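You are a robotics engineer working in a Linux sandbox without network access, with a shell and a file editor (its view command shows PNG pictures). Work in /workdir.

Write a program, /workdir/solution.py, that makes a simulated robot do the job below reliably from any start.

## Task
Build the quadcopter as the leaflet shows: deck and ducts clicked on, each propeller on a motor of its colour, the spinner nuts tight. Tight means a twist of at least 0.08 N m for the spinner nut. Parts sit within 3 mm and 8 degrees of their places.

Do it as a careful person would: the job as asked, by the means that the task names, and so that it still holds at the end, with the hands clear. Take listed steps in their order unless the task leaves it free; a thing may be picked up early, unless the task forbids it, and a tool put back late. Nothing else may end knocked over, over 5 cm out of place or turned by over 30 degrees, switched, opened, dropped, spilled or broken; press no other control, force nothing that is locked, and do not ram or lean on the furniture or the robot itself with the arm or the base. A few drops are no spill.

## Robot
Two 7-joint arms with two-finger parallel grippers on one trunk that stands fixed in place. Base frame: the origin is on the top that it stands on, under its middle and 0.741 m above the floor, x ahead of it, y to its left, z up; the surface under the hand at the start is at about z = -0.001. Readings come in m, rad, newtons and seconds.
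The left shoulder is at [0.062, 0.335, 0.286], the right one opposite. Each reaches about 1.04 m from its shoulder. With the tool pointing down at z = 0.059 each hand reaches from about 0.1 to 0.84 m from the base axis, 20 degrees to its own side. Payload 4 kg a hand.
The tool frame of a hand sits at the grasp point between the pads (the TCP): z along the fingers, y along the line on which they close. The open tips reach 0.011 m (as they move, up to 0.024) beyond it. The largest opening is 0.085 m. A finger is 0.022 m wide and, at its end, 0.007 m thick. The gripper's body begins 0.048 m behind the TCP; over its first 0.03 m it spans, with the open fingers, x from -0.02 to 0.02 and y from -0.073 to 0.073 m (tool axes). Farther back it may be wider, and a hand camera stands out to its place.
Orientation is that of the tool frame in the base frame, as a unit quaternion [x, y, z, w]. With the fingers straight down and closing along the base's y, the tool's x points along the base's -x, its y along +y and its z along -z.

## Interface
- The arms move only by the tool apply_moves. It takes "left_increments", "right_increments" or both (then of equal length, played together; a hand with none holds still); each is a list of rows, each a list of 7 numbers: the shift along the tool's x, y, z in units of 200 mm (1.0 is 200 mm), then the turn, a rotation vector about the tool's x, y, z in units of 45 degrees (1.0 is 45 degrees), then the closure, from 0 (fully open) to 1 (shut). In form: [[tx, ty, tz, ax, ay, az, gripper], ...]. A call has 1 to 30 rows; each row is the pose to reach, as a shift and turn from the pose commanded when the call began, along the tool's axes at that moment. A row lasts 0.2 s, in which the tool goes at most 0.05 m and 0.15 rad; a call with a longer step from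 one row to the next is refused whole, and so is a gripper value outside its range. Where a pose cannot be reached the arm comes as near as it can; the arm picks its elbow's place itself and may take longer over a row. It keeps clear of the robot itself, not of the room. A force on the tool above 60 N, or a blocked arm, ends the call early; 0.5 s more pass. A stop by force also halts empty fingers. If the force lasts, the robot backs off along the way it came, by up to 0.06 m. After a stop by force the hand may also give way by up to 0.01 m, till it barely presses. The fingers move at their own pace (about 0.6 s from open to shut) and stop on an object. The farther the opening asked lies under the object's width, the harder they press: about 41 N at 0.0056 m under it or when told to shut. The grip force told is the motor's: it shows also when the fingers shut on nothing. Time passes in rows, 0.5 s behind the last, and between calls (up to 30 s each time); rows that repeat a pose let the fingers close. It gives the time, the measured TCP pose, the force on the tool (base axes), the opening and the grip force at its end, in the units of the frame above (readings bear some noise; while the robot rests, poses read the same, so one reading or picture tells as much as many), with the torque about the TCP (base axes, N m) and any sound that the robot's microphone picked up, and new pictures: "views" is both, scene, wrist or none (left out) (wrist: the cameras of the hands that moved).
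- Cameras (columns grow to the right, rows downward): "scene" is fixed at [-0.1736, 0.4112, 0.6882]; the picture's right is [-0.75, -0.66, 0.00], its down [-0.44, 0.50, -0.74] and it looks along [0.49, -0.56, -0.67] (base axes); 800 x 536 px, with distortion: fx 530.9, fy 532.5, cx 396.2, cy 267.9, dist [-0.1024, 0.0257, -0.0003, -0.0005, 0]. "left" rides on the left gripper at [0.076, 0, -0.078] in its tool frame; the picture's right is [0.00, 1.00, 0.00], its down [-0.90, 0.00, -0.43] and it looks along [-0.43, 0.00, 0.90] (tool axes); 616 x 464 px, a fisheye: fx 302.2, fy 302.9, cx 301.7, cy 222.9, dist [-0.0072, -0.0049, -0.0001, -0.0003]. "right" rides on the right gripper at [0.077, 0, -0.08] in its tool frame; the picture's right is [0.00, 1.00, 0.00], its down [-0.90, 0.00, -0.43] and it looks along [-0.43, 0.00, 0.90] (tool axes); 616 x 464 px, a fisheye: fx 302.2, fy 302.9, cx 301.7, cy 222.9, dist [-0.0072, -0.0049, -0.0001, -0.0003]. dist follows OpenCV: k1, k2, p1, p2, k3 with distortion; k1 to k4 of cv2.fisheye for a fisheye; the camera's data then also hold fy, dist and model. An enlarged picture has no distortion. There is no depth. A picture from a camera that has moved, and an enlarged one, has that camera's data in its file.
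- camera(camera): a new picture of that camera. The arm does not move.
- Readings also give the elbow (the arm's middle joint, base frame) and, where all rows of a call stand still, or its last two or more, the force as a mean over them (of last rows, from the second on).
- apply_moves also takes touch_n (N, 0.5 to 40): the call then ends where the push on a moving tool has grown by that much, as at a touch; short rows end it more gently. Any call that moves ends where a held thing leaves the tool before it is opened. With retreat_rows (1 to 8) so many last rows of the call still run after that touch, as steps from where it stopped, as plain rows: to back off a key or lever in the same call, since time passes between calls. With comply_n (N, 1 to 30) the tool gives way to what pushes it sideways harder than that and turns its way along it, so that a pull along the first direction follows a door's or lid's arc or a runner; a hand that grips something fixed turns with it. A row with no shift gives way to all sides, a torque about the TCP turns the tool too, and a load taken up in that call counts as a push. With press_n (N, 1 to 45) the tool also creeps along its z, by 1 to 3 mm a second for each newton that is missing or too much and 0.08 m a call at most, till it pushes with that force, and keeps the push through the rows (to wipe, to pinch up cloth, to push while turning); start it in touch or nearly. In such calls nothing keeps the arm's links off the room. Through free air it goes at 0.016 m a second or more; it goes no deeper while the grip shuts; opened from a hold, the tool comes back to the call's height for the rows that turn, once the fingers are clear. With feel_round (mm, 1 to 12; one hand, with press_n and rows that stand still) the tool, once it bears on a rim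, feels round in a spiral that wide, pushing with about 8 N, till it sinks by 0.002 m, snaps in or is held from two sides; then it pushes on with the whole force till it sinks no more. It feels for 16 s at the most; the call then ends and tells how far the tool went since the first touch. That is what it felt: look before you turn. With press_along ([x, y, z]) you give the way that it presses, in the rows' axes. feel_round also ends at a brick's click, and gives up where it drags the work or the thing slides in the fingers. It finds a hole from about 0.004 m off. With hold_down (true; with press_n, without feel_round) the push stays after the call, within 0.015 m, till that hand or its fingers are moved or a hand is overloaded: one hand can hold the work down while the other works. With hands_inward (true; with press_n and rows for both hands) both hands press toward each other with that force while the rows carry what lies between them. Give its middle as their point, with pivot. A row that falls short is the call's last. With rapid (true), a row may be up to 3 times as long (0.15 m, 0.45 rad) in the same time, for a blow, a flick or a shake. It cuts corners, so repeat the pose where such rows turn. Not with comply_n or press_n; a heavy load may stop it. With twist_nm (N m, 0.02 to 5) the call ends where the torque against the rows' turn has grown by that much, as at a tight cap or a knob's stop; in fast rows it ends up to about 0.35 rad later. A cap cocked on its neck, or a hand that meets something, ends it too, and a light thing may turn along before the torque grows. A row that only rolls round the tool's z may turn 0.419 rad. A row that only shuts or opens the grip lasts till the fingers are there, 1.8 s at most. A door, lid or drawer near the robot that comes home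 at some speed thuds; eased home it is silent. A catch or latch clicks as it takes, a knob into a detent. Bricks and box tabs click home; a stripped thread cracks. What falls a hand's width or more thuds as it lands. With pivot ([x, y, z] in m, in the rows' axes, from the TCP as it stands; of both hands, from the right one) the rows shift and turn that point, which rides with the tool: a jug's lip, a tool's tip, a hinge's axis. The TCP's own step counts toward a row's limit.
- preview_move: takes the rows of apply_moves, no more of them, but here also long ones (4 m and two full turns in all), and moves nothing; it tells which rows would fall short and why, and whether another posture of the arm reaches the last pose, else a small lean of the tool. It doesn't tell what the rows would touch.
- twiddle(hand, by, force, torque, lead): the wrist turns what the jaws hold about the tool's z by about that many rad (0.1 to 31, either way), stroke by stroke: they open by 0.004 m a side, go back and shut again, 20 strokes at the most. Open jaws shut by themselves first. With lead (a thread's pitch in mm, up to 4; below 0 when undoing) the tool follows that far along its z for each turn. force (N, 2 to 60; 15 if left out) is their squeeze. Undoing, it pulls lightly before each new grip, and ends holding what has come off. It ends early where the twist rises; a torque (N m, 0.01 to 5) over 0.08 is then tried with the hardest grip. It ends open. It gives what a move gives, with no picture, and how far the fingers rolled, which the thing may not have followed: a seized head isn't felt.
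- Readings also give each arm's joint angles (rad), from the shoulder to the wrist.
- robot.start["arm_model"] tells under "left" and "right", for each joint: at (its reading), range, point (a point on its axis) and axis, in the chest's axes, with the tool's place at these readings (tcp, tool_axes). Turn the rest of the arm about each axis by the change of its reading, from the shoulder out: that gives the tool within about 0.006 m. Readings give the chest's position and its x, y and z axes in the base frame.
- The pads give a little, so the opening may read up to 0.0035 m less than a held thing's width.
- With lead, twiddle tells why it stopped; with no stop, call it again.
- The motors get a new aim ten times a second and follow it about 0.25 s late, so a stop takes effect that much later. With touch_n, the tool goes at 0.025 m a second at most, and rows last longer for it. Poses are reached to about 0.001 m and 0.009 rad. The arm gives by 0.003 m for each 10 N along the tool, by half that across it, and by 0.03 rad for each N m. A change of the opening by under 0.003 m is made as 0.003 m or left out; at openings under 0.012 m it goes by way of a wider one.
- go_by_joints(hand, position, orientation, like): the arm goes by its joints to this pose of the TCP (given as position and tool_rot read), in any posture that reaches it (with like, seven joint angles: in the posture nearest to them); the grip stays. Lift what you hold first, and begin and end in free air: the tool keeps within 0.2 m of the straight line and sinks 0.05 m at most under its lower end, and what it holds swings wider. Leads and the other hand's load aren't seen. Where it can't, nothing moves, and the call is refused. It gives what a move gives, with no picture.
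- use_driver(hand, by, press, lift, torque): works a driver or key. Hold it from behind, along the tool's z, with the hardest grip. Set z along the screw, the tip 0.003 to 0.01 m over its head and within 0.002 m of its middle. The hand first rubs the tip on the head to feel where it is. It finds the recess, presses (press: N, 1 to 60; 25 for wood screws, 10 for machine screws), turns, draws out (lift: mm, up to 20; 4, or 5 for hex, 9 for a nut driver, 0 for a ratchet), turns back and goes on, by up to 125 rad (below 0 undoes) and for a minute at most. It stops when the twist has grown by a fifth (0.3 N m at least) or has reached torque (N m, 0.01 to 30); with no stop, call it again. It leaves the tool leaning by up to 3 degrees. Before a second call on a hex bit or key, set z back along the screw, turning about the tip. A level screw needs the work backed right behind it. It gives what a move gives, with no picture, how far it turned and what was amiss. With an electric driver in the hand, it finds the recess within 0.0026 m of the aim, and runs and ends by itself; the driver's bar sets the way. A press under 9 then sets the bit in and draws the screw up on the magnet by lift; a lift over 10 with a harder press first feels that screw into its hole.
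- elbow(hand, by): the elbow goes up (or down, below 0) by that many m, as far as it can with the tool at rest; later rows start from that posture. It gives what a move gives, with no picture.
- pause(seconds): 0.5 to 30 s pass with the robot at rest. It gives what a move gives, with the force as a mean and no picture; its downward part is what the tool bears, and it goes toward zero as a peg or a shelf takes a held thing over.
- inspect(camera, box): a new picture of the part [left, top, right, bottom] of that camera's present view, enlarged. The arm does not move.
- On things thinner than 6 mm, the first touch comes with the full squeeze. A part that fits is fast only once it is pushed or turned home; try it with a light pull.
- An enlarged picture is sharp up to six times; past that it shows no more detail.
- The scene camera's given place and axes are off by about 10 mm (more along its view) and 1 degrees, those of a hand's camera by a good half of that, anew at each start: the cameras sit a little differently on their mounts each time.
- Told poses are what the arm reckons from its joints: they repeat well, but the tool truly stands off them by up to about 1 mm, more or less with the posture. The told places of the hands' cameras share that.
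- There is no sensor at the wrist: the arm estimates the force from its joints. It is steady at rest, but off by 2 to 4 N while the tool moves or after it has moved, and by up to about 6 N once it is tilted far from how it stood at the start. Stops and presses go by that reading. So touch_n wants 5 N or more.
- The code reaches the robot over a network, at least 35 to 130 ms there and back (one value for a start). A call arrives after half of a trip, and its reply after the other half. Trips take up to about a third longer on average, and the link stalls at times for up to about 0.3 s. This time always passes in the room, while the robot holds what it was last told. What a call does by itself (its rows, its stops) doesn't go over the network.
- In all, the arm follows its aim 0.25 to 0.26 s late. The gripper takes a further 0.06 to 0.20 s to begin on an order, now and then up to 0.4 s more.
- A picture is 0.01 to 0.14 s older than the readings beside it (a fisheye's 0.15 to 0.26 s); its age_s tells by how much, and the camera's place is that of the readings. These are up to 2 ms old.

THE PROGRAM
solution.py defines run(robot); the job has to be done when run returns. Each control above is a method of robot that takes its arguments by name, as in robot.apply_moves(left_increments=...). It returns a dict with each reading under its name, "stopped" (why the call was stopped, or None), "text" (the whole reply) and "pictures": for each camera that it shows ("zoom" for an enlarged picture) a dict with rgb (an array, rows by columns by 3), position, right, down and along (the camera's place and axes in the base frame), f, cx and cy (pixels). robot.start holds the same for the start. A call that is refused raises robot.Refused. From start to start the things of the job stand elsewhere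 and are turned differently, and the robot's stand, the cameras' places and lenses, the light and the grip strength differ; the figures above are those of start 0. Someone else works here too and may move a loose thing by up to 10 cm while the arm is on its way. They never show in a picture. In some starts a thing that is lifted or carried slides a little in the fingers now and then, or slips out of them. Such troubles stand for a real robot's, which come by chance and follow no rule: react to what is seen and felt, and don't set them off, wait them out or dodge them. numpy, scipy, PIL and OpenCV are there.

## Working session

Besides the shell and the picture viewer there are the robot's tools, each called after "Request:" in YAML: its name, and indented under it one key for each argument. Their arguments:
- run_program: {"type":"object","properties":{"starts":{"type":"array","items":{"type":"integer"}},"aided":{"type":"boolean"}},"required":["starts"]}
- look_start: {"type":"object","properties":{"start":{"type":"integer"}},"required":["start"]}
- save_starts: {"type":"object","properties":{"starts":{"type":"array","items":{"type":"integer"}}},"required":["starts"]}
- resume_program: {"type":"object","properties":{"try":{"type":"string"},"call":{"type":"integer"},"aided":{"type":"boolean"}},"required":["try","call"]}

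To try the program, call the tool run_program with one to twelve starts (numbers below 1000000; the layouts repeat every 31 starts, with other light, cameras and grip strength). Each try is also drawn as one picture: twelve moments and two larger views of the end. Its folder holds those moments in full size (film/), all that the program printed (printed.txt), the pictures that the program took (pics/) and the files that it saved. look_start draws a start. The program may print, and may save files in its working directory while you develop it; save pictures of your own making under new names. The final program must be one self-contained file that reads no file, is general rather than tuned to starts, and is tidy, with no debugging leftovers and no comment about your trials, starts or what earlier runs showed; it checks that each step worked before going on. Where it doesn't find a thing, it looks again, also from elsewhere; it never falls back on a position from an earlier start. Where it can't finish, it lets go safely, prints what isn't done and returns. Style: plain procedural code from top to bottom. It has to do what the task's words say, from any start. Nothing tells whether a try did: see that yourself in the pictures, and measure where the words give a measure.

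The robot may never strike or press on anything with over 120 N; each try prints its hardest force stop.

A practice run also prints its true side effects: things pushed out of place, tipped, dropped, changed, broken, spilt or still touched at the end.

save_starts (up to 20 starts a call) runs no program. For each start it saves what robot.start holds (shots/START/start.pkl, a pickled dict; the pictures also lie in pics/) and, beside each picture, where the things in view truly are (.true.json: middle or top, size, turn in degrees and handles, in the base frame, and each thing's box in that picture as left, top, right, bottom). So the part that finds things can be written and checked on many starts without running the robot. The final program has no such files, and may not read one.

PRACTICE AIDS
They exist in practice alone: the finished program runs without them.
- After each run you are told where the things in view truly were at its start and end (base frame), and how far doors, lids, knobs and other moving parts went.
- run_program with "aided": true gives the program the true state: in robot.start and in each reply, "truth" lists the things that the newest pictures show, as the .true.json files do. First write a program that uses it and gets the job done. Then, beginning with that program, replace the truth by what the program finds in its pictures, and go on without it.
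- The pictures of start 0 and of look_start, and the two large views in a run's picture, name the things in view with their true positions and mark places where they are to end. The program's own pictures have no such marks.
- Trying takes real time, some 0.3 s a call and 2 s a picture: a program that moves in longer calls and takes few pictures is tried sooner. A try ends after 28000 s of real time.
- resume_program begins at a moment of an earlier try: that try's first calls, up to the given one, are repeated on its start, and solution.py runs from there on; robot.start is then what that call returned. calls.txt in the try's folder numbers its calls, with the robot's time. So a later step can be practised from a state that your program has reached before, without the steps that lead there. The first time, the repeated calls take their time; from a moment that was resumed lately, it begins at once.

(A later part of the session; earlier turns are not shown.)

Request:
run_program:
  starts: [67,81,21,22,23,24,25,26,27,28,29,30]

```text
start 67: the program ran to its end; ended at 2118 s after 829 calls; force stops 0; side effects: none; picture: runs/036_start67/film.png
truly, at the start (base frame, m): quadcopter frame middle [0.323, -0.305, 0.018], turned -97.0 degrees; flight board middle [0.18, -0.342, 0.003], turned -73.0 degrees; small camera middle [0.237, -0.563, 0.01], turned -101.0 degrees; flight battery middle [0.404, -0.582, 0.01], turned 99.0 degrees; orange propeller middle [0.235, -0.454, 0.017], turned -103.0 degrees; green propeller middle [0.275, -0.463, 0.017], turned -103.0 degrees; green propeller middle [0.316, -0.473, 0.017], turned -103.0 degrees; orange propeller middle [0.357, -0.483, 0.017], turned -103.0 degrees; battery deck middle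 [0.064, -0.477, 0.003], turned -27.0 degrees; propeller duct middle [0.333, 0.021, 0.01], turned -99.0 degrees; propeller duct middle [0.108, -0.145, 0.01], turned 178.0 degrees; propeller duct middle [0.438, -0.071, 0.01], turned 22.0 degrees; propeller duct middle [0.259, -0.099, 0.01], turned 51.0 degrees; spinner nut middle [0.168, -0.282, 0.005], turned -53.0 degrees; spinner nut middle [0.433, -0.33, 0.005], turned -100.0 degrees; spinner nut middle [0.416, -0.368, 0.005], turned 28.0 degrees
truly, at the end (base frame, m): quadcopter frame middle [0.32, -0.258, 0.018], turned -99.0 degrees; flight board middle [0.324, -0.258, 0.019], turned 82.0 degrees; small camera middle [0.264, -0.249, 0.022], turned -98.0 degrees; flight battery middle [0.325, -0.258, 0.052], turned 81.0 degrees; orange propeller middle [0.281, -0.183, 0.028], turned -8.0 degrees; green propeller middle [0.261, -0.318, 0.028], turned -9.0 degrees; green propeller middle [0.38, -0.198, 0.028], turned 172.0 degrees; orange propeller middle [0.359, -0.332, 0.028], turned -9.0 degrees; battery deck middle [0.324, -0.258, 0.042], turned -98.0 degrees; propeller duct middle [0.38, -0.198, 0.022], turned 171.0 degrees; propeller duct middle [0.261, -0.318, 0.022], turned -99.0 degrees; propeller duct middle [0.359, -0.333, 0.022], turned 81.0 degrees; propeller duct middle [0.281, -0.183, 0.022], turned 81.0 degrees; spinner nut middle [0.261, -0.318, 0.043], turned 95.0 degrees; spinner nut middle [0.38, -0.198, 0.043], turned -179.0 degrees; spinner nut middle [0.359, -0.333, 0.043], turned -17.0 degrees
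The quadcopter is built.

start 81: the program ran to its end; ended at 1996 s after 764 calls; force stops 0; side effects: none; picture: runs/036_start81/film.png
truly, at the start (base frame, m): quadcopter frame middle [0.303, -0.188, 0.02], turned 14.0 degrees; flight board middle [0.148, -0.256, 0.005], turned -96.0 degrees; small camera middle [0.501, -0.205, 0.012], turned 86.0 degrees; flight battery middle [0.54, -0.408, 0.012], turned -144.0 degrees; orange propeller middle [0.398, -0.315, 0.018], turned -76.0 degrees; green propeller middle [0.439, -0.305, 0.018], turned -76.0 degrees; green propeller middle [0.48, -0.294, 0.018], turned -76.0 degrees; orange propeller middle [0.521, -0.284, 0.018], turned -76.0 degrees; battery deck middle [0.283, -0.368, 0.005], turned -89.0 degrees; propeller duct middle [0.153, 0.119, 0.012], turned 5.0 degrees; propeller duct middle [0.264, 0.007, 0.012], turned -80.0 degrees; propeller duct middle [0.356, 0.174, 0.012], turned -53.0 degrees; propeller duct middle [0.4, -0.001, 0.012], turned 173.0 degrees; spinner nut middle [0.521, -0.129, 0.006], turned 124.0 degrees; spinner nut middle [0.45, -0.377, 0.006], turned 109.0 degrees; spinner nut middle [0.47, -0.093, 0.006], turned -4.0 degrees
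truly, at the end (base frame, m): quadcopter frame middle [0.3, -0.184, 0.02], turned 8.0 degrees; flight board middle [0.3, -0.18, 0.021], turned -172.0 degrees; small camera middle [0.308, -0.241, 0.024], turned 8.0 degrees; flight battery middle [0.3, -0.18, 0.053], turned -172.0 degrees; orange propeller middle [0.24, -0.243, 0.029], turned -82.0 degrees; green propeller middle [0.225, -0.144, 0.029], turned -82.0 degrees; green propeller middle [0.374, -0.224, 0.029], turned 97.0 degrees; orange propeller middle [0.36, -0.125, 0.029], turned -82.0 degrees; battery deck middle [0.299, -0.18, 0.043], turned -172.0 degrees; propeller duct middle [0.36, -0.125, 0.024], turned -172.0 degrees; propeller duct middle [0.24, -0.243, 0.024], turned 7.0 degrees; propeller duct middle [0.374, -0.224, 0.024], turned 98.0 degrees; propeller duct middle [0.226, -0.144, 0.024], turned -172.0 degrees; spinner nut middle [0.226, -0.144, 0.045], turned -44.0 degrees; spinner nut middle [0.36, -0.125, 0.045], turned 127.0 degrees; spinner nut middle [0.24, -0.243, 0.045], turned -6.0 degrees
The quadcopter is built.

start 21: the program ran to its end; ended at 2142 s after 964 calls; force stops 0; side effects: none; picture: runs/036_start21/film.png
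truly, at the start (base frame, m): quadcopter frame middle [0.379, -0.124, 0.02], turned -123.0 degrees; flight board middle [0.174, -0.075, 0.005], turned 1.0 degrees; small camera middle [0.516, -0.01, 0.012], turned -5.0 degrees; flight battery middle [0.329, -0.375, 0.012], turned -150.0 degrees; orange propeller middle [0.396, -0.292, 0.019], turned -77.0 degrees; green propeller middle [0.437, -0.283, 0.019], turned -77.0 degrees; green propeller middle [0.478, -0.274, 0.019], turned -77.0 degrees; orange propeller middle [0.519, -0.265, 0.019], turned -77.0 degrees; battery deck middle [0.552, -0.363, 0.005], turned -125.0 degrees; propeller duct middle [0.211, 0.049, 0.012], turned 170.0 degrees; propeller duct middle [0.373, 0.058, 0.012], turned -13.0 degrees; propeller duct middle [0.446, 0.232, 0.012], turned 89.0 degrees; propeller duct middle [0.166, 0.176, 0.012], turned 82.0 degrees; spinner nut middle [0.647, -0.336, 0.006], turned -169.0 degrees; spinner nut middle [0.474, 0.043, 0.006], turned -3.0 degrees; spinner nut middle [0.56, -0.191, 0.006], turned -11.0 degrees
truly, at the end (base frame, m): quadcopter frame middle [0.375, -0.101, 0.02], turned -127.0 degrees; flight board middle [0.378, -0.103, 0.021], turned 53.0 degrees; small camera middle [0.329, -0.066, 0.024], turned -127.0 degrees; flight battery middle [0.379, -0.103, 0.053], turned -127.0 degrees; orange propeller middle [0.376, -0.016, 0.03], turned -36.0 degrees; green propeller middle [0.456, -0.077, 0.03], turned 144.0 degrees; green propeller middle [0.294, -0.124, 0.03], turned -37.0 degrees; orange propeller middle [0.374, -0.185, 0.03], turned 144.0 degrees; battery deck middle [0.378, -0.103, 0.043], turned -127.0 degrees; propeller duct middle [0.373, -0.185, 0.024], turned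 143.0 degrees; propeller duct middle [0.376, -0.016, 0.024], turned -127.0 degrees; propeller duct middle [0.294, -0.124, 0.024], turned -37.0 degrees; propeller duct middle [0.456, -0.077, 0.024], turned -127.0 degrees; spinner nut middle [0.373, -0.185, 0.045], turned 177.0 degrees; spinner nut middle [0.294, -0.124, 0.045], turned 134.0 degrees; spinner nut middle [0.376, -0.016, 0.045], turned 166.0 degrees
Not fitted: spinner nut.

start 22: the program ran to its end; ended at 2081 s after 821 calls; force stops 0; side effects: none; picture: runs/036_start22/film.png
truly, at the start (base frame, m): quadcopter frame middle [0.385, -0.11, 0.014], turned 8.0 degrees; flight board middle [0.434, -0.337, -0.001], turned 69.0 degrees; small camera middle [0.199, -0.203, 0.006], turned 20.0 degrees; flight battery middle [0.252, -0.382, 0.006], turned -106.0 degrees; orange propeller middle [0.331, -0.261, 0.012], turned -82.0 degrees; green propeller middle [0.372, -0.255, 0.012], turned -82.0 degrees; green propeller middle [0.414, -0.249, 0.012], turned -82.0 degrees; orange propeller middle [0.455, -0.244, 0.012], turned -82.0 degrees; battery deck middle [0.091, -0.171, -0.001], turned 21.0 degrees; propeller duct middle [0.098, 0.201, 0.005], turned -93.0 degrees; propeller duct middle [0.168, 0.011, 0.005], turned 31.0 degrees; propeller duct middle [0.453, 0.297, 0.005], turned 36.0 degrees; propeller duct middle [0.301, 0.122, 0.005], turned -79.0 degrees; spinner nut middle [0.336, -0.003, 0.0], turned -32.0 degrees; spinner nut middle [0.24, -0.171, 0.0], turned 30.0 degrees; spinner nut middle [0.528, -0.304, 0.0], turned -45.0 degrees
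truly, at the end (base frame, m): quadcopter frame middle [0.357, -0.098, 0.014], turned 1.0 degrees; flight board middle [0.357, -0.093, 0.015], turned -179.0 degrees; small camera middle [0.359, -0.155, 0.018], turned 2.0 degrees; flight battery middle [0.357, -0.094, 0.047], turned -179.0 degrees; orange propeller middle [0.424, -0.046, 0.023], turned -89.0 degrees; green propeller middle [0.288, -0.05, 0.023], turned -90.0 degrees; green propeller middle [0.426, -0.146, 0.023], turned 93.0 degrees; orange propeller middle [0.291, -0.149, 0.023], turned 92.0 degrees; battery deck middle [0.357, -0.094, 0.037], turned -179.0 degrees; propeller duct middle [0.426, -0.146, 0.017], turned 1.0 degrees; propeller duct middle [0.29, -0.149, 0.017], turned 1.0 degrees; propeller duct middle [0.424, -0.046, 0.017], turned -89.0 degrees; propeller duct middle [0.288, -0.049, 0.017], turned -178.0 degrees; spinner nut middle [0.424, -0.046, 0.038], turned 1.0 degrees; spinner nut middle [0.288, -0.049, 0.038], turned 91.0 degrees; spinner nut middle [0.426, -0.146, 0.038], turned -142.0 degrees
The quadcopter is built.

start 23: the program ran to its end; ended at 1978 s after 742 calls; force stops 0; side effects: none; picture: runs/036_start23/film.png
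truly, at the start (base frame, m): quadcopter frame middle [0.343, -0.21, 0.018], turned 43.0 degrees; flight board middle [0.168, -0.33, 0.003], turned 1.0 degrees; small camera middle [0.361, -0.468, 0.01], turned 59.0 degrees; flight battery middle [0.491, -0.486, 0.01], turned -77.0 degrees; orange propeller middle [0.347, -0.381, 0.016], turned -88.0 degrees; green propeller middle [0.388, -0.379, 0.016], turned -88.0 degrees; green propeller middle [0.43, -0.378, 0.016], turned -88.0 degrees; orange propeller middle [0.472, -0.377, 0.016], turned -88.0 degrees; battery deck middle [0.11, -0.456, 0.003], turned 64.0 degrees; propeller duct middle [0.241, 0.117, 0.01], turned 137.0 degrees; propeller duct middle [0.106, -0.169, 0.01], turned -97.0 degrees; propeller duct middle [0.514, 0.118, 0.01], turned -72.0 degrees; propeller duct middle [0.44, -0.037, 0.01], turned -92.0 degrees; spinner nut middle [0.49, -0.302, 0.004], turned 156.0 degrees; spinner nut middle [0.56, -0.436, 0.004], turned 148.0 degrees; spinner nut middle [0.484, -0.126, 0.004], turned 70.0 degrees
truly, at the end (base frame, m): quadcopter frame middle [0.341, -0.209, 0.018], turned 40.0 degrees; flight board middle [0.338, -0.206, 0.019], turned -140.0 degrees; small camera middle [0.378, -0.254, 0.022], turned 40.0 degrees; flight battery middle [0.339, -0.206, 0.051], turned -140.0 degrees; orange propeller middle [0.321, -0.291, 0.027], turned 130.0 degrees; green propeller middle [0.425, -0.205, 0.027], turned 130.0 degrees; green propeller middle [0.257, -0.214, 0.027], turned 129.0 degrees; orange propeller middle [0.362, -0.128, 0.027], turned -50.0 degrees; battery deck middle [0.339, -0.206, 0.041], turned 40.0 degrees; propeller duct middle [0.425, -0.205, 0.022], turned -141.0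 degrees; propeller duct middle [0.257, -0.214, 0.022], turned -51.0 degrees; propeller duct middle [0.321, -0.291, 0.022], turned 40.0 degrees; propeller duct middle [0.362, -0.128, 0.022], turned 130.0 degrees; spinner nut middle [0.362, -0.128, 0.043], turned 42.0 degrees; spinner nut middle [0.257, -0.214, 0.043], turned 106.0 degrees; spinner nut middle [0.321, -0.291, 0.043], turned -98.0 degrees
The quadcopter is built.

start 24: the program ran to its end; ended at 2089 s after 783 calls; force stops 0; side effects: none; picture: runs/036_start24/film.png
truly, at the start (base frame, m): quadcopter frame middle [0.289, -0.094, 0.019], turned 179.0 degrees; flight board middle [0.109, -0.436, 0.004], turned 180.0 degrees; small camera middle [0.346, -0.393, 0.011], turned -37.0 degrees; flight battery middle [0.211, -0.198, 0.011], turned -80.0 degrees; orange propeller middle [0.294, -0.315, 0.018], turned -90.0 degrees; green propeller middle [0.336, -0.315, 0.018], turned -90.0 degrees; green propeller middle [0.378, -0.314, 0.018], turned -90.0 degrees; orange propeller middle [0.42, -0.314, 0.018], turned -90.0 degrees; battery deck middle [0.179, -0.344, 0.004], turned -47.0 degrees; propeller duct middle [0.187, 0.111, 0.011], turned 52.0 degrees; propeller duct middle [0.079, -0.155, 0.011], turned 131.0 degrees; propeller duct middle [0.341, 0.181, 0.011], turned -111.0 degrees; propeller duct middle [0.353, 0.047, 0.011], turned -71.0 degrees; spinner nut middle [0.407, -0.187, 0.006], turned -166.0 degrees; spinner nut middle [0.469, -0.06, 0.006], turned 30.0 degrees; spinner nut middle [0.407, -0.15, 0.006], turned -172.0 degrees
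truly, at the end (base frame, m): quadcopter frame middle [0.293, -0.091, 0.019], turned 174.0 degrees; flight board middle [0.293, -0.094, 0.02], turned -6.0 degrees; small camera middle [0.3, -0.034, 0.023], turned 173.0 degrees; flight battery middle [0.293, -0.095, 0.053], turned 174.0 degrees; orange propeller middle [0.22, -0.133, 0.029], turned 83.0 degrees; green propeller middle [0.355, -0.148, 0.029], turned 83.0 degrees; green propeller middle [0.231, -0.033, 0.029], turned 83.0 degrees; orange propeller middle [0.366, -0.048, 0.029], turned 83.0 degrees; battery deck middle [0.293, -0.095, 0.043], turned 174.0 degrees; propeller duct middle [0.355, -0.148, 0.023], turned 83.0 degrees; propeller duct middle [0.366, -0.048, 0.023], turned 83.0 degrees; propeller duct middle [0.231, -0.034, 0.023], turned 174.0 degrees; propeller duct middle [0.22, -0.133, 0.023], turned -7.0 degrees; spinner nut middle [0.22, -0.133, 0.044], turned -39.0 degrees; spinner nut middle [0.355, -0.148, 0.044], turned -150.0 degrees; spinner nut middle [0.366, -0.048, 0.044], turned 97.0 degrees
The quadcopter is built.

start 25: the program ran to its end; ended at 132 s after 81 calls; force stops 0; side effects: none; picture: runs/036_start25/film.png
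truly, at the start (base frame, m): quadcopter frame middle [0.167, -0.551, 0.016], turned -114.0 degrees; flight board middle [-0.03, -0.621, 0.001], turned 50.0 degrees; small camera middle [0.081, -0.839, 0.008], turned -58.0 degrees; flight battery middle [0.039, -0.679, 0.008], turned -99.0 degrees; orange propeller middle [0.121, -0.709, 0.015], turned -107.0 degrees; green propeller middle [0.161, -0.722, 0.015], turned -107.0 degrees; green propeller middle [0.201, -0.734, 0.015], turned -107.0 degrees; orange propeller middle [0.241, -0.746, 0.015], turned -107.0 degrees; battery deck middle [-0.147, -0.585, 0.001], turned -98.0 degrees; propeller duct middle [0.127, -0.22, 0.008], turned -124.0 degrees; propeller duct middle [-0.063, -0.441, 0.008], turned -164.0 degrees; propeller duct middle [0.263, -0.244, 0.008], turned -139.0 degrees; propeller duct middle [0.203, -0.387, 0.008], turned -18.0 degrees; spinner nut middle [0.334, -0.821, 0.003], turned -57.0 degrees; spinner nut middle [0.116, -0.8, 0.003], turned -94.0 degrees; spinner nut middle [0.278, -0.579, 0.003], turned -179.0 degrees
truly, at the end (base frame, m): quadcopter frame middle [0.167, -0.551, 0.016], turned -114.0 degrees; flight board middle [-0.03, -0.621, 0.001], turned 50.0 degrees; small camera middle [0.081, -0.839, 0.008], turned -58.0 degrees; flight battery middle [0.039, -0.679, 0.008], turned -99.0 degrees; orange propeller middle [0.121, -0.709, 0.015], turned -107.0 degrees; green propeller middle [0.161, -0.722, 0.015], turned -107.0 degrees; green propeller middle [0.201, -0.734, 0.015], turned -107.0 degrees; battery deck middle [-0.147, -0.585, 0.001], turned -98.0 degrees; propeller duct middle [0.127, -0.22, 0.008], turned -124.0 degrees; propeller duct middle [-0.063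, -0.441, 0.008], turned -164.0 degrees; propeller duct middle [0.263, -0.244, 0.008], turned -139.0 degrees; propeller duct middle [0.203, -0.387, 0.008], turned -18.0 degrees; spinner nut middle [0.334, -0.821, 0.003], turned -57.0 degrees; spinner nut middle [0.116, -0.8, 0.003], turned -94.0 degrees; spinner nut middle [0.278, -0.579, 0.003], turned -179.0 degrees; spinner nut middle [0.22, -0.86, 0.003], turned -92.0 degrees
Not fitted: camera, flight board, deck, battery, duct, duct, duct, duct, orange propeller, green propeller, orange propeller, green propeller, spinner nut, spinner nut, spinner nut, spinner nut.

start 26: the program ran to its end; ended at 1931 s after 740 calls; force stops 0; side effects: none; picture: runs/036_start26/film.png
truly, at the start (base frame, m): quadcopter frame middle [0.194, -0.136, 0.021], turned 96.0 degrees; flight board middle [0.366, -0.081, 0.006], turned -57.0 degrees; small camera middle [0.43, -0.111, 0.013], turned 1.0 degrees; flight battery middle [0.149, -0.276, 0.013], turned -51.0 degrees; orange propeller middle [0.435, -0.299, 0.019], turned -96.0 degrees; green propeller middle [0.477, -0.303, 0.019], turned -96.0 degrees; green propeller middle [0.518, -0.307, 0.019], turned -96.0 degrees; orange propeller middle [0.56, -0.311, 0.019], turned -96.0 degrees; battery deck middle [0.321, -0.319, 0.006], turned -42.0 degrees; propeller duct middle [0.256, 0.199, 0.012], turned -120.0 degrees; propeller duct middle [0.142, 0.018, 0.012], turned -95.0 degrees; propeller duct middle [0.407, 0.189, 0.012], turned -81.0 degrees; propeller duct middle [0.333, 0.031, 0.012], turned 3.0 degrees; spinner nut middle [0.417, 0.058, 0.007], turned -151.0 degrees; spinner nut middle [0.541, -0.398, 0.007], turned 27.0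 degrees; spinner nut middle [0.343, -0.242, 0.007], turned -1.0 degrees
truly, at the end (base frame, m): quadcopter frame middle [0.223, -0.134, 0.021], turned 135.0 degrees; flight board middle [0.22, -0.136, 0.022], turned -46.0 degrees; small camera middle [0.264, -0.093, 0.025], turned 135.0 degrees; flight battery middle [0.22, -0.137, 0.054], turned -45.0 degrees; orange propeller middle [0.307, -0.147, 0.03], turned -136.0 degrees; green propeller middle [0.211, -0.05, 0.03], turned -135.0 degrees; green propeller middle [0.236, -0.217, 0.03], turned -136.0 degrees; orange propeller middle [0.14, -0.121, 0.03], turned -135.0 degrees; battery deck middle [0.22, -0.137, 0.044], turned -45.0 degrees; propeller duct middle [0.211, -0.05, 0.024], turned 45.0 degrees; propeller duct middle [0.306, -0.147, 0.024], turned -134.0 degrees; propeller duct middle [0.235, -0.217, 0.024], turned 44.0 degrees; propeller duct middle [0.14, -0.121, 0.024], turned 45.0 degrees; spinner nut middle [0.235, -0.217, 0.045], turned 51.0 degrees; spinner nut middle [0.211, -0.05, 0.045], turned 68.0 degrees; spinner nut middle [0.14, -0.121, 0.045], turned 148.0 degrees
The quadcopter is built.

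start 27: the program ran to its end; ended at 2036 s after 791 calls; force stops 0; side effects: none; picture: runs/036_start27/film.png
truly, at the start (base frame, m): quadcopter frame middle [0.294, -0.108, 0.016], turned -162.0 degrees; flight board middle [0.594, -0.353, 0.001], turned -91.0 degrees; small camera middle [0.404, -0.397, 0.008], turned -118.0 degrees; flight battery middle [0.129, -0.131, 0.008], turned -12.0 degrees; orange propeller middle [0.36, -0.275, 0.014], turned -90.0 degrees; green propeller middle [0.402, -0.275, 0.014], turned -90.0 degrees; green propeller middle [0.444, -0.275, 0.014], turned -90.0 degrees; orange propeller middle [0.486, -0.275, 0.014], turned -90.0 degrees; battery deck middle [0.247, -0.304, 0.001], turned 60.0 degrees; propeller duct middle [0.203, 0.093, 0.007], turned 85.0 degrees; propeller duct middle [0.379, 0.095, 0.007], turned -65.0 degrees; propeller duct middle [0.479, 0.263, 0.007], turned 25.0 degrees; propeller duct middle [0.476, -0.064, 0.007], turned 111.0 degrees; spinner nut middle [0.551, -0.225, 0.002], turned 153.0 degrees; spinner nut middle [0.673, -0.352, 0.002], turned -134.0 degrees; spinner nut middle [0.483, -0.152, 0.002], turned -47.0 degrees
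truly, at the end (base frame, m): quadcopter frame middle [0.291, -0.099, 0.016], turned -170.0 degrees; flight board middle [0.292, -0.103, 0.017], turned -170.0 degrees; small camera middle [0.281, -0.042, 0.02], turned -170.0 degrees; flight battery middle [0.292, -0.103, 0.049], turned 10.0 degrees; orange propeller middle [0.233, -0.16, 0.025], turned -81.0 degrees; green propeller middle [0.215, -0.062, 0.025], turned -80.0 degrees; green propeller middle [0.367, -0.136, 0.025], turned -80.0 degrees; orange propeller middle [0.349, -0.037, 0.025], turned 100.0 degrees; battery deck middle [0.292, -0.103, 0.039], turned 10.0 degrees; propeller duct middle [0.233, -0.16, 0.019], turned 99.0 degrees; propeller duct middle [0.215, -0.061, 0.019], turned -80.0 degrees; propeller duct middle [0.349, -0.037, 0.019], turned -80.0 degrees; propeller duct middle [0.367, -0.136, 0.019], turned 10.0 degrees; spinner nut middle [0.233, -0.16, 0.04], turned 165.0 degrees; spinner nut middle [0.349, -0.037, 0.04], turned 23.0 degrees; spinner nut middle [0.215, -0.061, 0.04], turned -21.0 degrees
The quadcopter is built.

start 28: the program ran to its end; ended at 1982 s after 743 calls; force stops 0; side effects: none; picture: runs/036_start28/film.png
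truly, at the start (base frame, m): quadcopter frame middle [0.366, -0.048, 0.019], turned -71.0 degrees; flight board middle [0.237, -0.091, 0.004], turned 14.0 degrees; small camera middle [0.405, -0.183, 0.011], turned -31.0 degrees; flight battery middle [0.543, -0.358, 0.011], turned 99.0 degrees; orange propeller middle [0.318, -0.338, 0.018], turned -55.0 degrees; green propeller middle [0.352, -0.314, 0.018], turned -55.0 degrees; green propeller middle [0.386, -0.29, 0.018], turned -55.0 degrees; orange propeller middle [0.42, -0.266, 0.018], turned -55.0 degrees; battery deck middle [0.13, -0.124, 0.004], turned 70.0 degrees; propeller duct middle [0.135, 0.21, 0.011], turned 26.0 degrees; propeller duct middle [0.191, 0.015, 0.011], turned 101.0 degrees; propeller duct middle [0.459, 0.291, 0.011], turned -143.0 degrees; propeller duct middle [0.314, 0.13, 0.011], turned 72.0 degrees; spinner nut middle [0.262, -0.151, 0.006], turned -173.0 degrees; spinner nut middle [0.485, -0.105, 0.006], turned -71.0 degrees; spinner nut middle [0.487, -0.213, 0.006], turned 2.0 degrees
truly, at the end (base frame, m): quadcopter frame middle [0.367, -0.042, 0.019], turned -77.0 degrees; flight board middle [0.371, -0.04, 0.02], turned 103.0 degrees; small camera middle [0.311, -0.054, 0.023], turned -77.0 degrees; flight battery middle [0.371, -0.04, 0.053], turned 103.0 degrees; orange propeller middle [0.303, 0.014, 0.029], turned 12.0 degrees; green propeller middle [0.333, -0.119, 0.029], turned 12.0 degrees; green propeller middle [0.401, 0.036, 0.029], turned -168.0 degrees; orange propeller middle [0.431, -0.097, 0.029], turned -168.0 degrees; battery deck middle [0.371, -0.041, 0.043], turned 103.0 degrees; propeller duct middle [0.303, 0.014, 0.023], turned -77.0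 degrees; propeller duct middle [0.333, -0.119, 0.023], turned 102.0 degrees; propeller duct middle [0.43, -0.097, 0.023], turned 13.0 degrees; propeller duct middle [0.401, 0.036, 0.023], turned -78.0 degrees; spinner nut middle [0.401, 0.036, 0.044], turned -132.0 degrees; spinner nut middle [0.43, -0.097, 0.044], turned 111.0 degrees; spinner nut middle [0.303, 0.014, 0.044], turned -135.0 degrees
The quadcopter is built.

start 29: the program ran to its end; ended at 2095 s after 810 calls; force stops 0; side effects: none; picture: runs/036_start29/film.png
truly, at the start (base frame, m): quadcopter frame middle [0.311, -0.263, 0.021], turned -88.0 degrees; flight board middle [0.081, -0.415, 0.006], turned 141.0 degrees; small camera middle [0.344, -0.567, 0.013], turned -144.0 degrees; flight battery middle [0.426, -0.589, 0.013], turned 27.0 degrees; orange propeller middle [0.276, -0.476, 0.02], turned -87.0 degrees; green propeller middle [0.318, -0.474, 0.02], turned -87.0 degrees; green propeller middle [0.36, -0.472, 0.02], turned -87.0 degrees; orange propeller middle [0.402, -0.47, 0.02], turned -87.0 degrees; battery deck middle [0.279, -0.587, 0.006], turned -13.0 degrees; propeller duct middle [0.237, 0.007, 0.013], turned 119.0 degrees; propeller duct middle [0.159, -0.219, 0.013], turned 97.0 degrees; propeller duct middle [0.414, 0.071, 0.013], turned -145.0 degrees; propeller duct middle [0.378, -0.101, 0.013], turned -82.0 degrees; spinner nut middle [0.363, -0.378, 0.008], turned -47.0 degrees; spinner nut middle [0.171, -0.374, 0.008], turned 34.0 degrees; spinner nut middle [0.292, -0.406, 0.008], turned 2.0 degrees
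truly, at the end (base frame, m): quadcopter frame middle [0.313, -0.252, 0.021], turned -93.0 degrees; flight board middle [0.316, -0.252, 0.022], turned -93.0 degrees; small camera middle [0.255, -0.249, 0.025], turned -93.0 degrees; flight battery middle [0.317, -0.252, 0.054], turned -93.0 degrees; orange propeller middle [0.266, -0.181, 0.031], turned -3.0 degrees; green propeller middle [0.259, -0.317, 0.031], turned -3.0 degrees; green propeller middle [0.366, -0.187, 0.031], turned 177.0 degrees; orange propeller middle [0.359, -0.323, 0.031], turned -2.0 degrees; battery deck middle [0.317, -0.252, 0.044], turned -93.0 degrees; propeller duct middle [0.366, -0.187, 0.025], turned 87.0 degrees; propeller duct middle [0.359, -0.323, 0.025], turned 87.0 degrees; propeller duct middle [0.266, -0.181, 0.025], turned 177.0 degrees; propeller duct middle [0.259, -0.317, 0.025], turned -3.0 degrees; spinner nut middle [0.359, -0.323, 0.046], turned -17.0 degrees; spinner nut middle [0.366, -0.187, 0.046], turned 157.0 degrees; spinner nut middle [0.266, -0.181, 0.046], turned 125.0 degrees
The quadcopter is built.

start 30: the program ran to its end; ended at 2050 s after 767 calls; force stops 0; side effects: none; picture: runs/036_start30/film.png
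truly, at the start (base frame, m): quadcopter frame middle [0.355, -0.12, 0.018], turned -82.0 degrees; flight board middle [0.149, -0.173, 0.003], turned 176.0 degrees; small camera middle [0.583, -0.304, 0.01], turned -103.0 degrees; flight battery middle [0.386, -0.38, 0.01], turned 99.0 degrees; orange propeller middle [0.32, -0.28, 0.016], turned -85.0 degrees; green propeller middle [0.362, -0.276, 0.016], turned -85.0 degrees; green propeller middle [0.403, -0.272, 0.016], turned -85.0 degrees; orange propeller middle [0.445, -0.268, 0.016], turned -85.0 degrees; battery deck middle [0.176, -0.325, 0.003], turned -55.0 degrees; propeller duct middle [0.184, 0.19, 0.009], turned -80.0 degrees; propeller duct middle [0.301, 0.07, 0.009], turned -73.0 degrees; propeller duct middle [0.173, 0.031, 0.009], turned 36.0 degrees; propeller duct middle [0.401, 0.213, 0.009], turned -160.0 degrees; spinner nut middle [0.259, -0.31, 0.004], turned -87.0 degrees; spinner nut middle [0.472, -0.091, 0.004], turned -67.0 degrees; spinner nut middle [0.44, -0.363, 0.004], turned -4.0 degrees
truly, at the end (base frame, m): quadcopter frame middle [0.36, -0.095, 0.018], turned -88.0 degrees; flight board middle [0.364, -0.094, 0.019], turned -88.0 degrees; small camera middle [0.302, -0.097, 0.022], turned -88.0 degrees; flight battery middle [0.364, -0.094, 0.051], turned 92.0 degrees; orange propeller middle [0.308, -0.028, 0.027], turned 2.0 degrees; green propeller middle [0.312, -0.164, 0.027], turned 2.0 degrees; green propeller middle [0.408, -0.025, 0.027], turned 1.0 degrees; orange propeller middle [0.412, -0.161, 0.027], turned 1.0 degrees; battery deck middle [0.364, -0.094, 0.041], turned -88.0 degrees; propeller duct middle [0.408, -0.025, 0.022], turned 92.0 degrees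; propeller duct middle [0.308, -0.028, 0.022], turned -178.0 degrees; propeller duct middle [0.412, -0.161, 0.022], turned 91.0 degrees; propeller duct middle [0.312, -0.164, 0.022], turned -179.0 degrees; spinner nut middle [0.308, -0.028, 0.042], turned -118.0 degrees; spinner nut middle [0.408, -0.025, 0.042], turned 10.0 degrees; spinner nut middle [0.312, -0.164, 0.042], turned -68.0 degrees
The quadcopter is built.
```

```bash
cd /workdir && ls && ls runs | tail -30 && wc -l src/*
```

```text
ba.py
brief.py
build.py
dev
dev0.py
drops.py
dry.py
dryall.sh
ed.py
geo.py
geo_frame.py
geo_parts.py
getview.py
lg.sh
lib0.py
montage.py
off.py
pics
rt.py
runs
shots
solution.py
src
src_bak10
src_bak5
src_bak6
src_bak7
src_bak8
src_bak9
start0
stats.py
sv.py
tmp
why.py
worlds.txt
032_start34
032_start35
032_start36
032_start39
032_start40
032_start44
032_start46
032_start50
033_start32
033_start34
033_start35
033_start36
033_start39
033_start41
033_start46
033_start50
034_start36
035_start50
036_start21
036_start22
036_start23
036_start24
036_start25
036_start26
036_start27
036_start28
036_start29
036_start30
036_start67
036_start81
    77 src/a_head.py
   136 src/b_shapes.py
   231 src/c_parts.py
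   180 src/d_vision.py
   451 src/e_arms.py
   234 src/f_measure.py
   373 src/g_survey.py
   212 src/h_plan.py
   208 src/i_work.py
   209 src/j_main.py
  2311 total
```

```bash
cd /workdir && ls runs/036_start25 && cat runs/036_start25/log.txt | head -80; cat runs/036_start25/printed.txt | tail -20
```

```text
calls.txt
f001.jpg
f002.jpg
f003.jpg
f004.jpg
f005.jpg
f006.jpg
f007.jpg
f008.jpg
f009.jpg
f010.jpg
f011.jpg
f012.jpg
f013.jpg
f014.jpg
f015.jpg
f016.jpg
f017.jpg
f018.jpg
f019.jpg
f020.jpg
f021.jpg
f022.jpg
f023.jpg
f024.jpg
f025.jpg
f026.jpg
f027.jpg
f028.jpg
f029.jpg
f030.jpg
f031.jpg
f032.jpg
f033.jpg
f034.jpg
film
film.png
log.txt
map.png
map_end.png
pics
printed.txt
solution.py
world.pkl
> survey [call 0 t 0.0]
  > travel left [349.93 399.99 340.  ] yaw 17.2 tilt 180.0 [call 2 t 2.0]
    SWING left delta [-0.96 -0.9  -0.03  1.32  0.03 -0.42 -2.5 ] max 2.50 time 7.9 joint err 0.149 pose err [0.47 0.  ]
  < travel True  (4.6s)
  > travel right [377.93  40.56 322.57] yaw 60.0 tilt 158.0 [call 3 t 9.9]
  < travel True  (6.7s)
  > travel right [436.   -60.01 322.57] yaw 0.0 tilt 158.0 [call 5 t 18.7]
  < travel True  (3.1s)
  > travel right [ 359.59 -169.13  322.57] yaw -70.0 tilt 158.0 [call 7 t 23.2]
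  < travel True  (2.2s)
  > sweep 0.0 True [call 9 t 27.5]
    > look_at [  57.04 -352.65    0.  ] 310 0.0 [call 9 t 27.5]
      > travel right [ 210.85 -371.82  268.47] yaw 172.9 tilt 150.0 [call 9 t 27.5]
      < travel True  (2.8s)
      fit 1 duct e0.90 c1.00 ok [ 202.86 -385.37   -2.  ] yaw 72.1 tilt 0.4 moved [ 0.29 -1.16 -2.  ]
      recognise right duct [ 202.57 -386.96   13.5 ]  True 0.7s
      fit 2 duct e0.81 c0.95 ok [ 126.95 -218.37   -3.33] yaw 55.4 tilt 0.5 moved [-1.33  0.76 -3.33]
      recognise right duct [ 125.53 -216.37   13.5 ]  True 0.6s
      fit 3 frame e0.83 c0.97 ok [ 166.18 -549.65   -0.78] yaw -113.8 tilt 0.6 moved [-1.23 -2.37 -0.78]
      recognise right frame [ 151.41 -551.28   22.  ]  True 4.0s
      fit 4 camera e0.76 c0.51 ok [155.85 -53.51   1.18] yaw 74.5 tilt 0.3 moved [ 0.15 -1.57  1.18]
      recognise right camera [158.2  -53.19  14.  ]  True 0.5s
      fit 5 board e0.36 c0.31 NO [ 256.72 -267.78   -1.11] yaw 130.6 tilt 0.3 moved [-0.28  0.34 -1.11]
      recognise right board [ 257.   -268.11    7.  ]  False 1.0s
      fit 6 board e0.50 c0.09 NO [146.81 -92.55  -4.12] yaw -0.6 tilt 0.1 moved [ 0.56  2.95 -4.12]
      recognise right board [146.26 -93.87   7.  ]  False 1.1s
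      fit 7 board e0.89 c0.73 ok [ -31.65 -620.31   -1.19] yaw 50.3 tilt 0.7 moved [-1.   -1.4  -1.19]
      recognise right board [ -29.03 -617.29    7.  ]  True 0.2s
      fit 8 deck e0.33 c0.18 NO [ 248.75 -261.73    1.25] yaw 19.2 tilt 0.2 moved [0.18 0.75 1.25]
      recognise right deck [ 257.   -268.11    7.  ]  False 1.8s
      fit 9 deck e0.46 c0.11 NO [ -63.84 -442.77    0.63] yaw 45.2 tilt 0.3 moved [0.1  0.72 0.63]
      recognise right deck [ -55.5  -457.55    7.  ]  False 0.3s
      fit 10 deck e0.39 c0.08 NO [148.9  -71.38  -5.31] yaw 168.7 tilt 0.4 moved [-0.17  5.61 -5.31]
      recognise right deck [146.26 -93.87   7.  ]  False 0.8s
      fit 11 deck e0.30 c0.61 NO [315.3  -47.72   1.48] yaw 165.5 tilt 0.2 moved [-0.57 -0.97  1.48]
      recognise right deck [304.62 -55.19   7.  ]  False 0.7s
      fit 12 deck e0.35 c0.30 NO [  16.8  -703.46   -4.36] yaw 160.8 tilt 0.2 moved [-1.28 -4.69 -4.36]
      recognise right deck [  32.14 -687.52    7.  ]  False 2.3s
      fit 13 deck e0.87 c0.98 ok [-146.94 -582.19    2.92] yaw 82.0 tilt 0.4 moved [1.73 2.3  2.92]
      recognise right deck [-137.42 -581.68    7.  ]  True 0.7s
      fit 14 battery e0.88 c0.99 ok [  37.03 -680.09   -1.42] yaw 80.7 tilt 1.2 moved [ 0.11 -0.49 -1.42]
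      recognise right battery [  35.04 -681.48   14.  ]  True 1.1s
      fit 15 orange e0.91 c1.00 ok [ 119.37 -708.59   16.16] yaw 72.9 tilt 0.6 moved [-0.2  -0.05  0.06]
      recognise right orange [ 119.57 -708.55   20.25]  True 1.1s
      fit 16 green e0.95 c0.99 ok [ 159.72 -721.44   15.54] yaw 72.9 tilt 0.6 moved [ 0.22 -1.12 -0.56]
      recognise right green [ 159.5  -720.32   20.25]  True 0.4s
      fit 17 green e0.53 c0.16 NO [239.16 -16.7   16.88] yaw 77.2 tilt 0.2 moved [ 0.19 -0.51  0.78]
      recognise right green [243.71 -13.82  20.25]  False 0.2s
      fit 18 green e0.93 c1.00 ok [ 199.96 -733.62   15.62] yaw 72.9 tilt 0.5 moved [-0.23 -1.03 -0.48]
      recognise right green [ 200.19 -730.21   20.25]  True 0.5s
      fit 19 nut e0.32 c0.97 NO [  91.8  -382.35    6.33] yaw 83.8 tilt 90.0 moved [-0.63  0.56 -1.82]
      recognise right nut [ 104.62 -374.7     8.15]  False 0.6s
      fit 20 nut e0.30 c0.97 NO [ 115.37 -289.52    7.31] yaw -179.8 tilt 89.9 moved [-1.19  0.92 -0.84]
      recognise right nut [ 109.5  -289.57    8.15]  False 0.8s
      fit 21 nut e0.34 c0.07 NO [ 259.32 -240.73    7.16] yaw -77.8 tilt 89.9 moved [-1.08  1.44 -0.99]
      recognise right nut [ 255.97 -262.35    8.15]  False 0.4s
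      fit 22 nut e0.43 c0.78 NO [ 213.49 -133.44    1.52] yaw 71.2 tilt 90.0 moved [ 0.97  4.59 -6.64]
      recognise right nut [ 215.16 -132.19    8.15]  False 0.3s
      fit 23 nut e0.51 c0.93 NO [235.93 -28.04   7.37] yaw 67.7 tilt 90.0 moved [-0.91  0.57 -0.78]
      recognise right nut [241.31 -17.23   8.15]  False 0.4s
      fit 24 nut e0.52 c0.57 NO [246.53   7.35   5.96] yaw 50.6 tilt 90.0 moved [ 0.47  1.63 -2.19]
      recognise right nut [249.9   18.76   8.15]  False 0.6s
    < look_at right  (61.6s)
    > look_at [ -98.91 -605.53    0.  ] 310 0.0 [call 36 t 32.3]
      > travel right [ -98.91 -605.53  310.  ] yaw 150.0 tilt 180.0 [call 36 t 32.3]
        SWING right delta [-2.91 -0.13 -1.16 -0.24  0.02 -0.24  1.3 ] max 2.91 time 20.0 joint err 0.173 pose err [0.6 0. ]
      < travel True  (4.6s)
      fit 25 duct e0.82 c0.99 ok [ -63.63 -438.93   -3.2 ] yaw 15.3 tilt 0.4 moved [ 2.29  1.52 -3.2 ]
      recognise right duct [ -63.17 -437.7    13.5 ]  True 0.3s
      fit 26 nut e0.75 c0.98 ok [  28.3  -376.29    4.3 ] yaw 142.9 tilt 90.0 moved [ 2.12  1.92 -3.85]
      recognise right nut [  19.89 -377.98    8.15]  True 0.3s
      fit 27 nut e0.50 c0.98 NO [  82.12 -375.83    7.46] yaw -30.8 tilt 89.7 moved [-0.52  0.58 -0.69]
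      recognise right nut [  99.11 -381.76    8.15]  False 0.5s
      fit 28 nut e0.41 c0.71 NO [   8.97 -292.93    5.18] yaw -0.8 tilt 89.8 moved [ 3.41  2.11 -2.98]
      recognise right nut [  11.45 -292.64    8.15]  False 0.6s
      fit 29 nut e0.54 c0.98 NO [ 172.49 -607.79   11.36] yaw 92.8 tilt 89.9 moved [-2.62  0.38  3.21]
      recognise right nut [ 164.98 -591.48    8.15]  False 1.3s
      fit 30 nut e0.90 c0.97 ok [ 114.48 -788.99    4.87] yaw -94.1 tilt 89.7 moved [ 2.78 -2.26 -3.29]
      recognise right nut [ 112.55 -796.23    8.15]  True 0.7s
    < look_at right  (18.4s)
Not fitted: camera, flight board, deck, battery, duct, duct, duct, duct, orange propeller, green propeller, orange propeller, green propeller, spinner nut, spinner nut, spinner nut, spinner nut.
```

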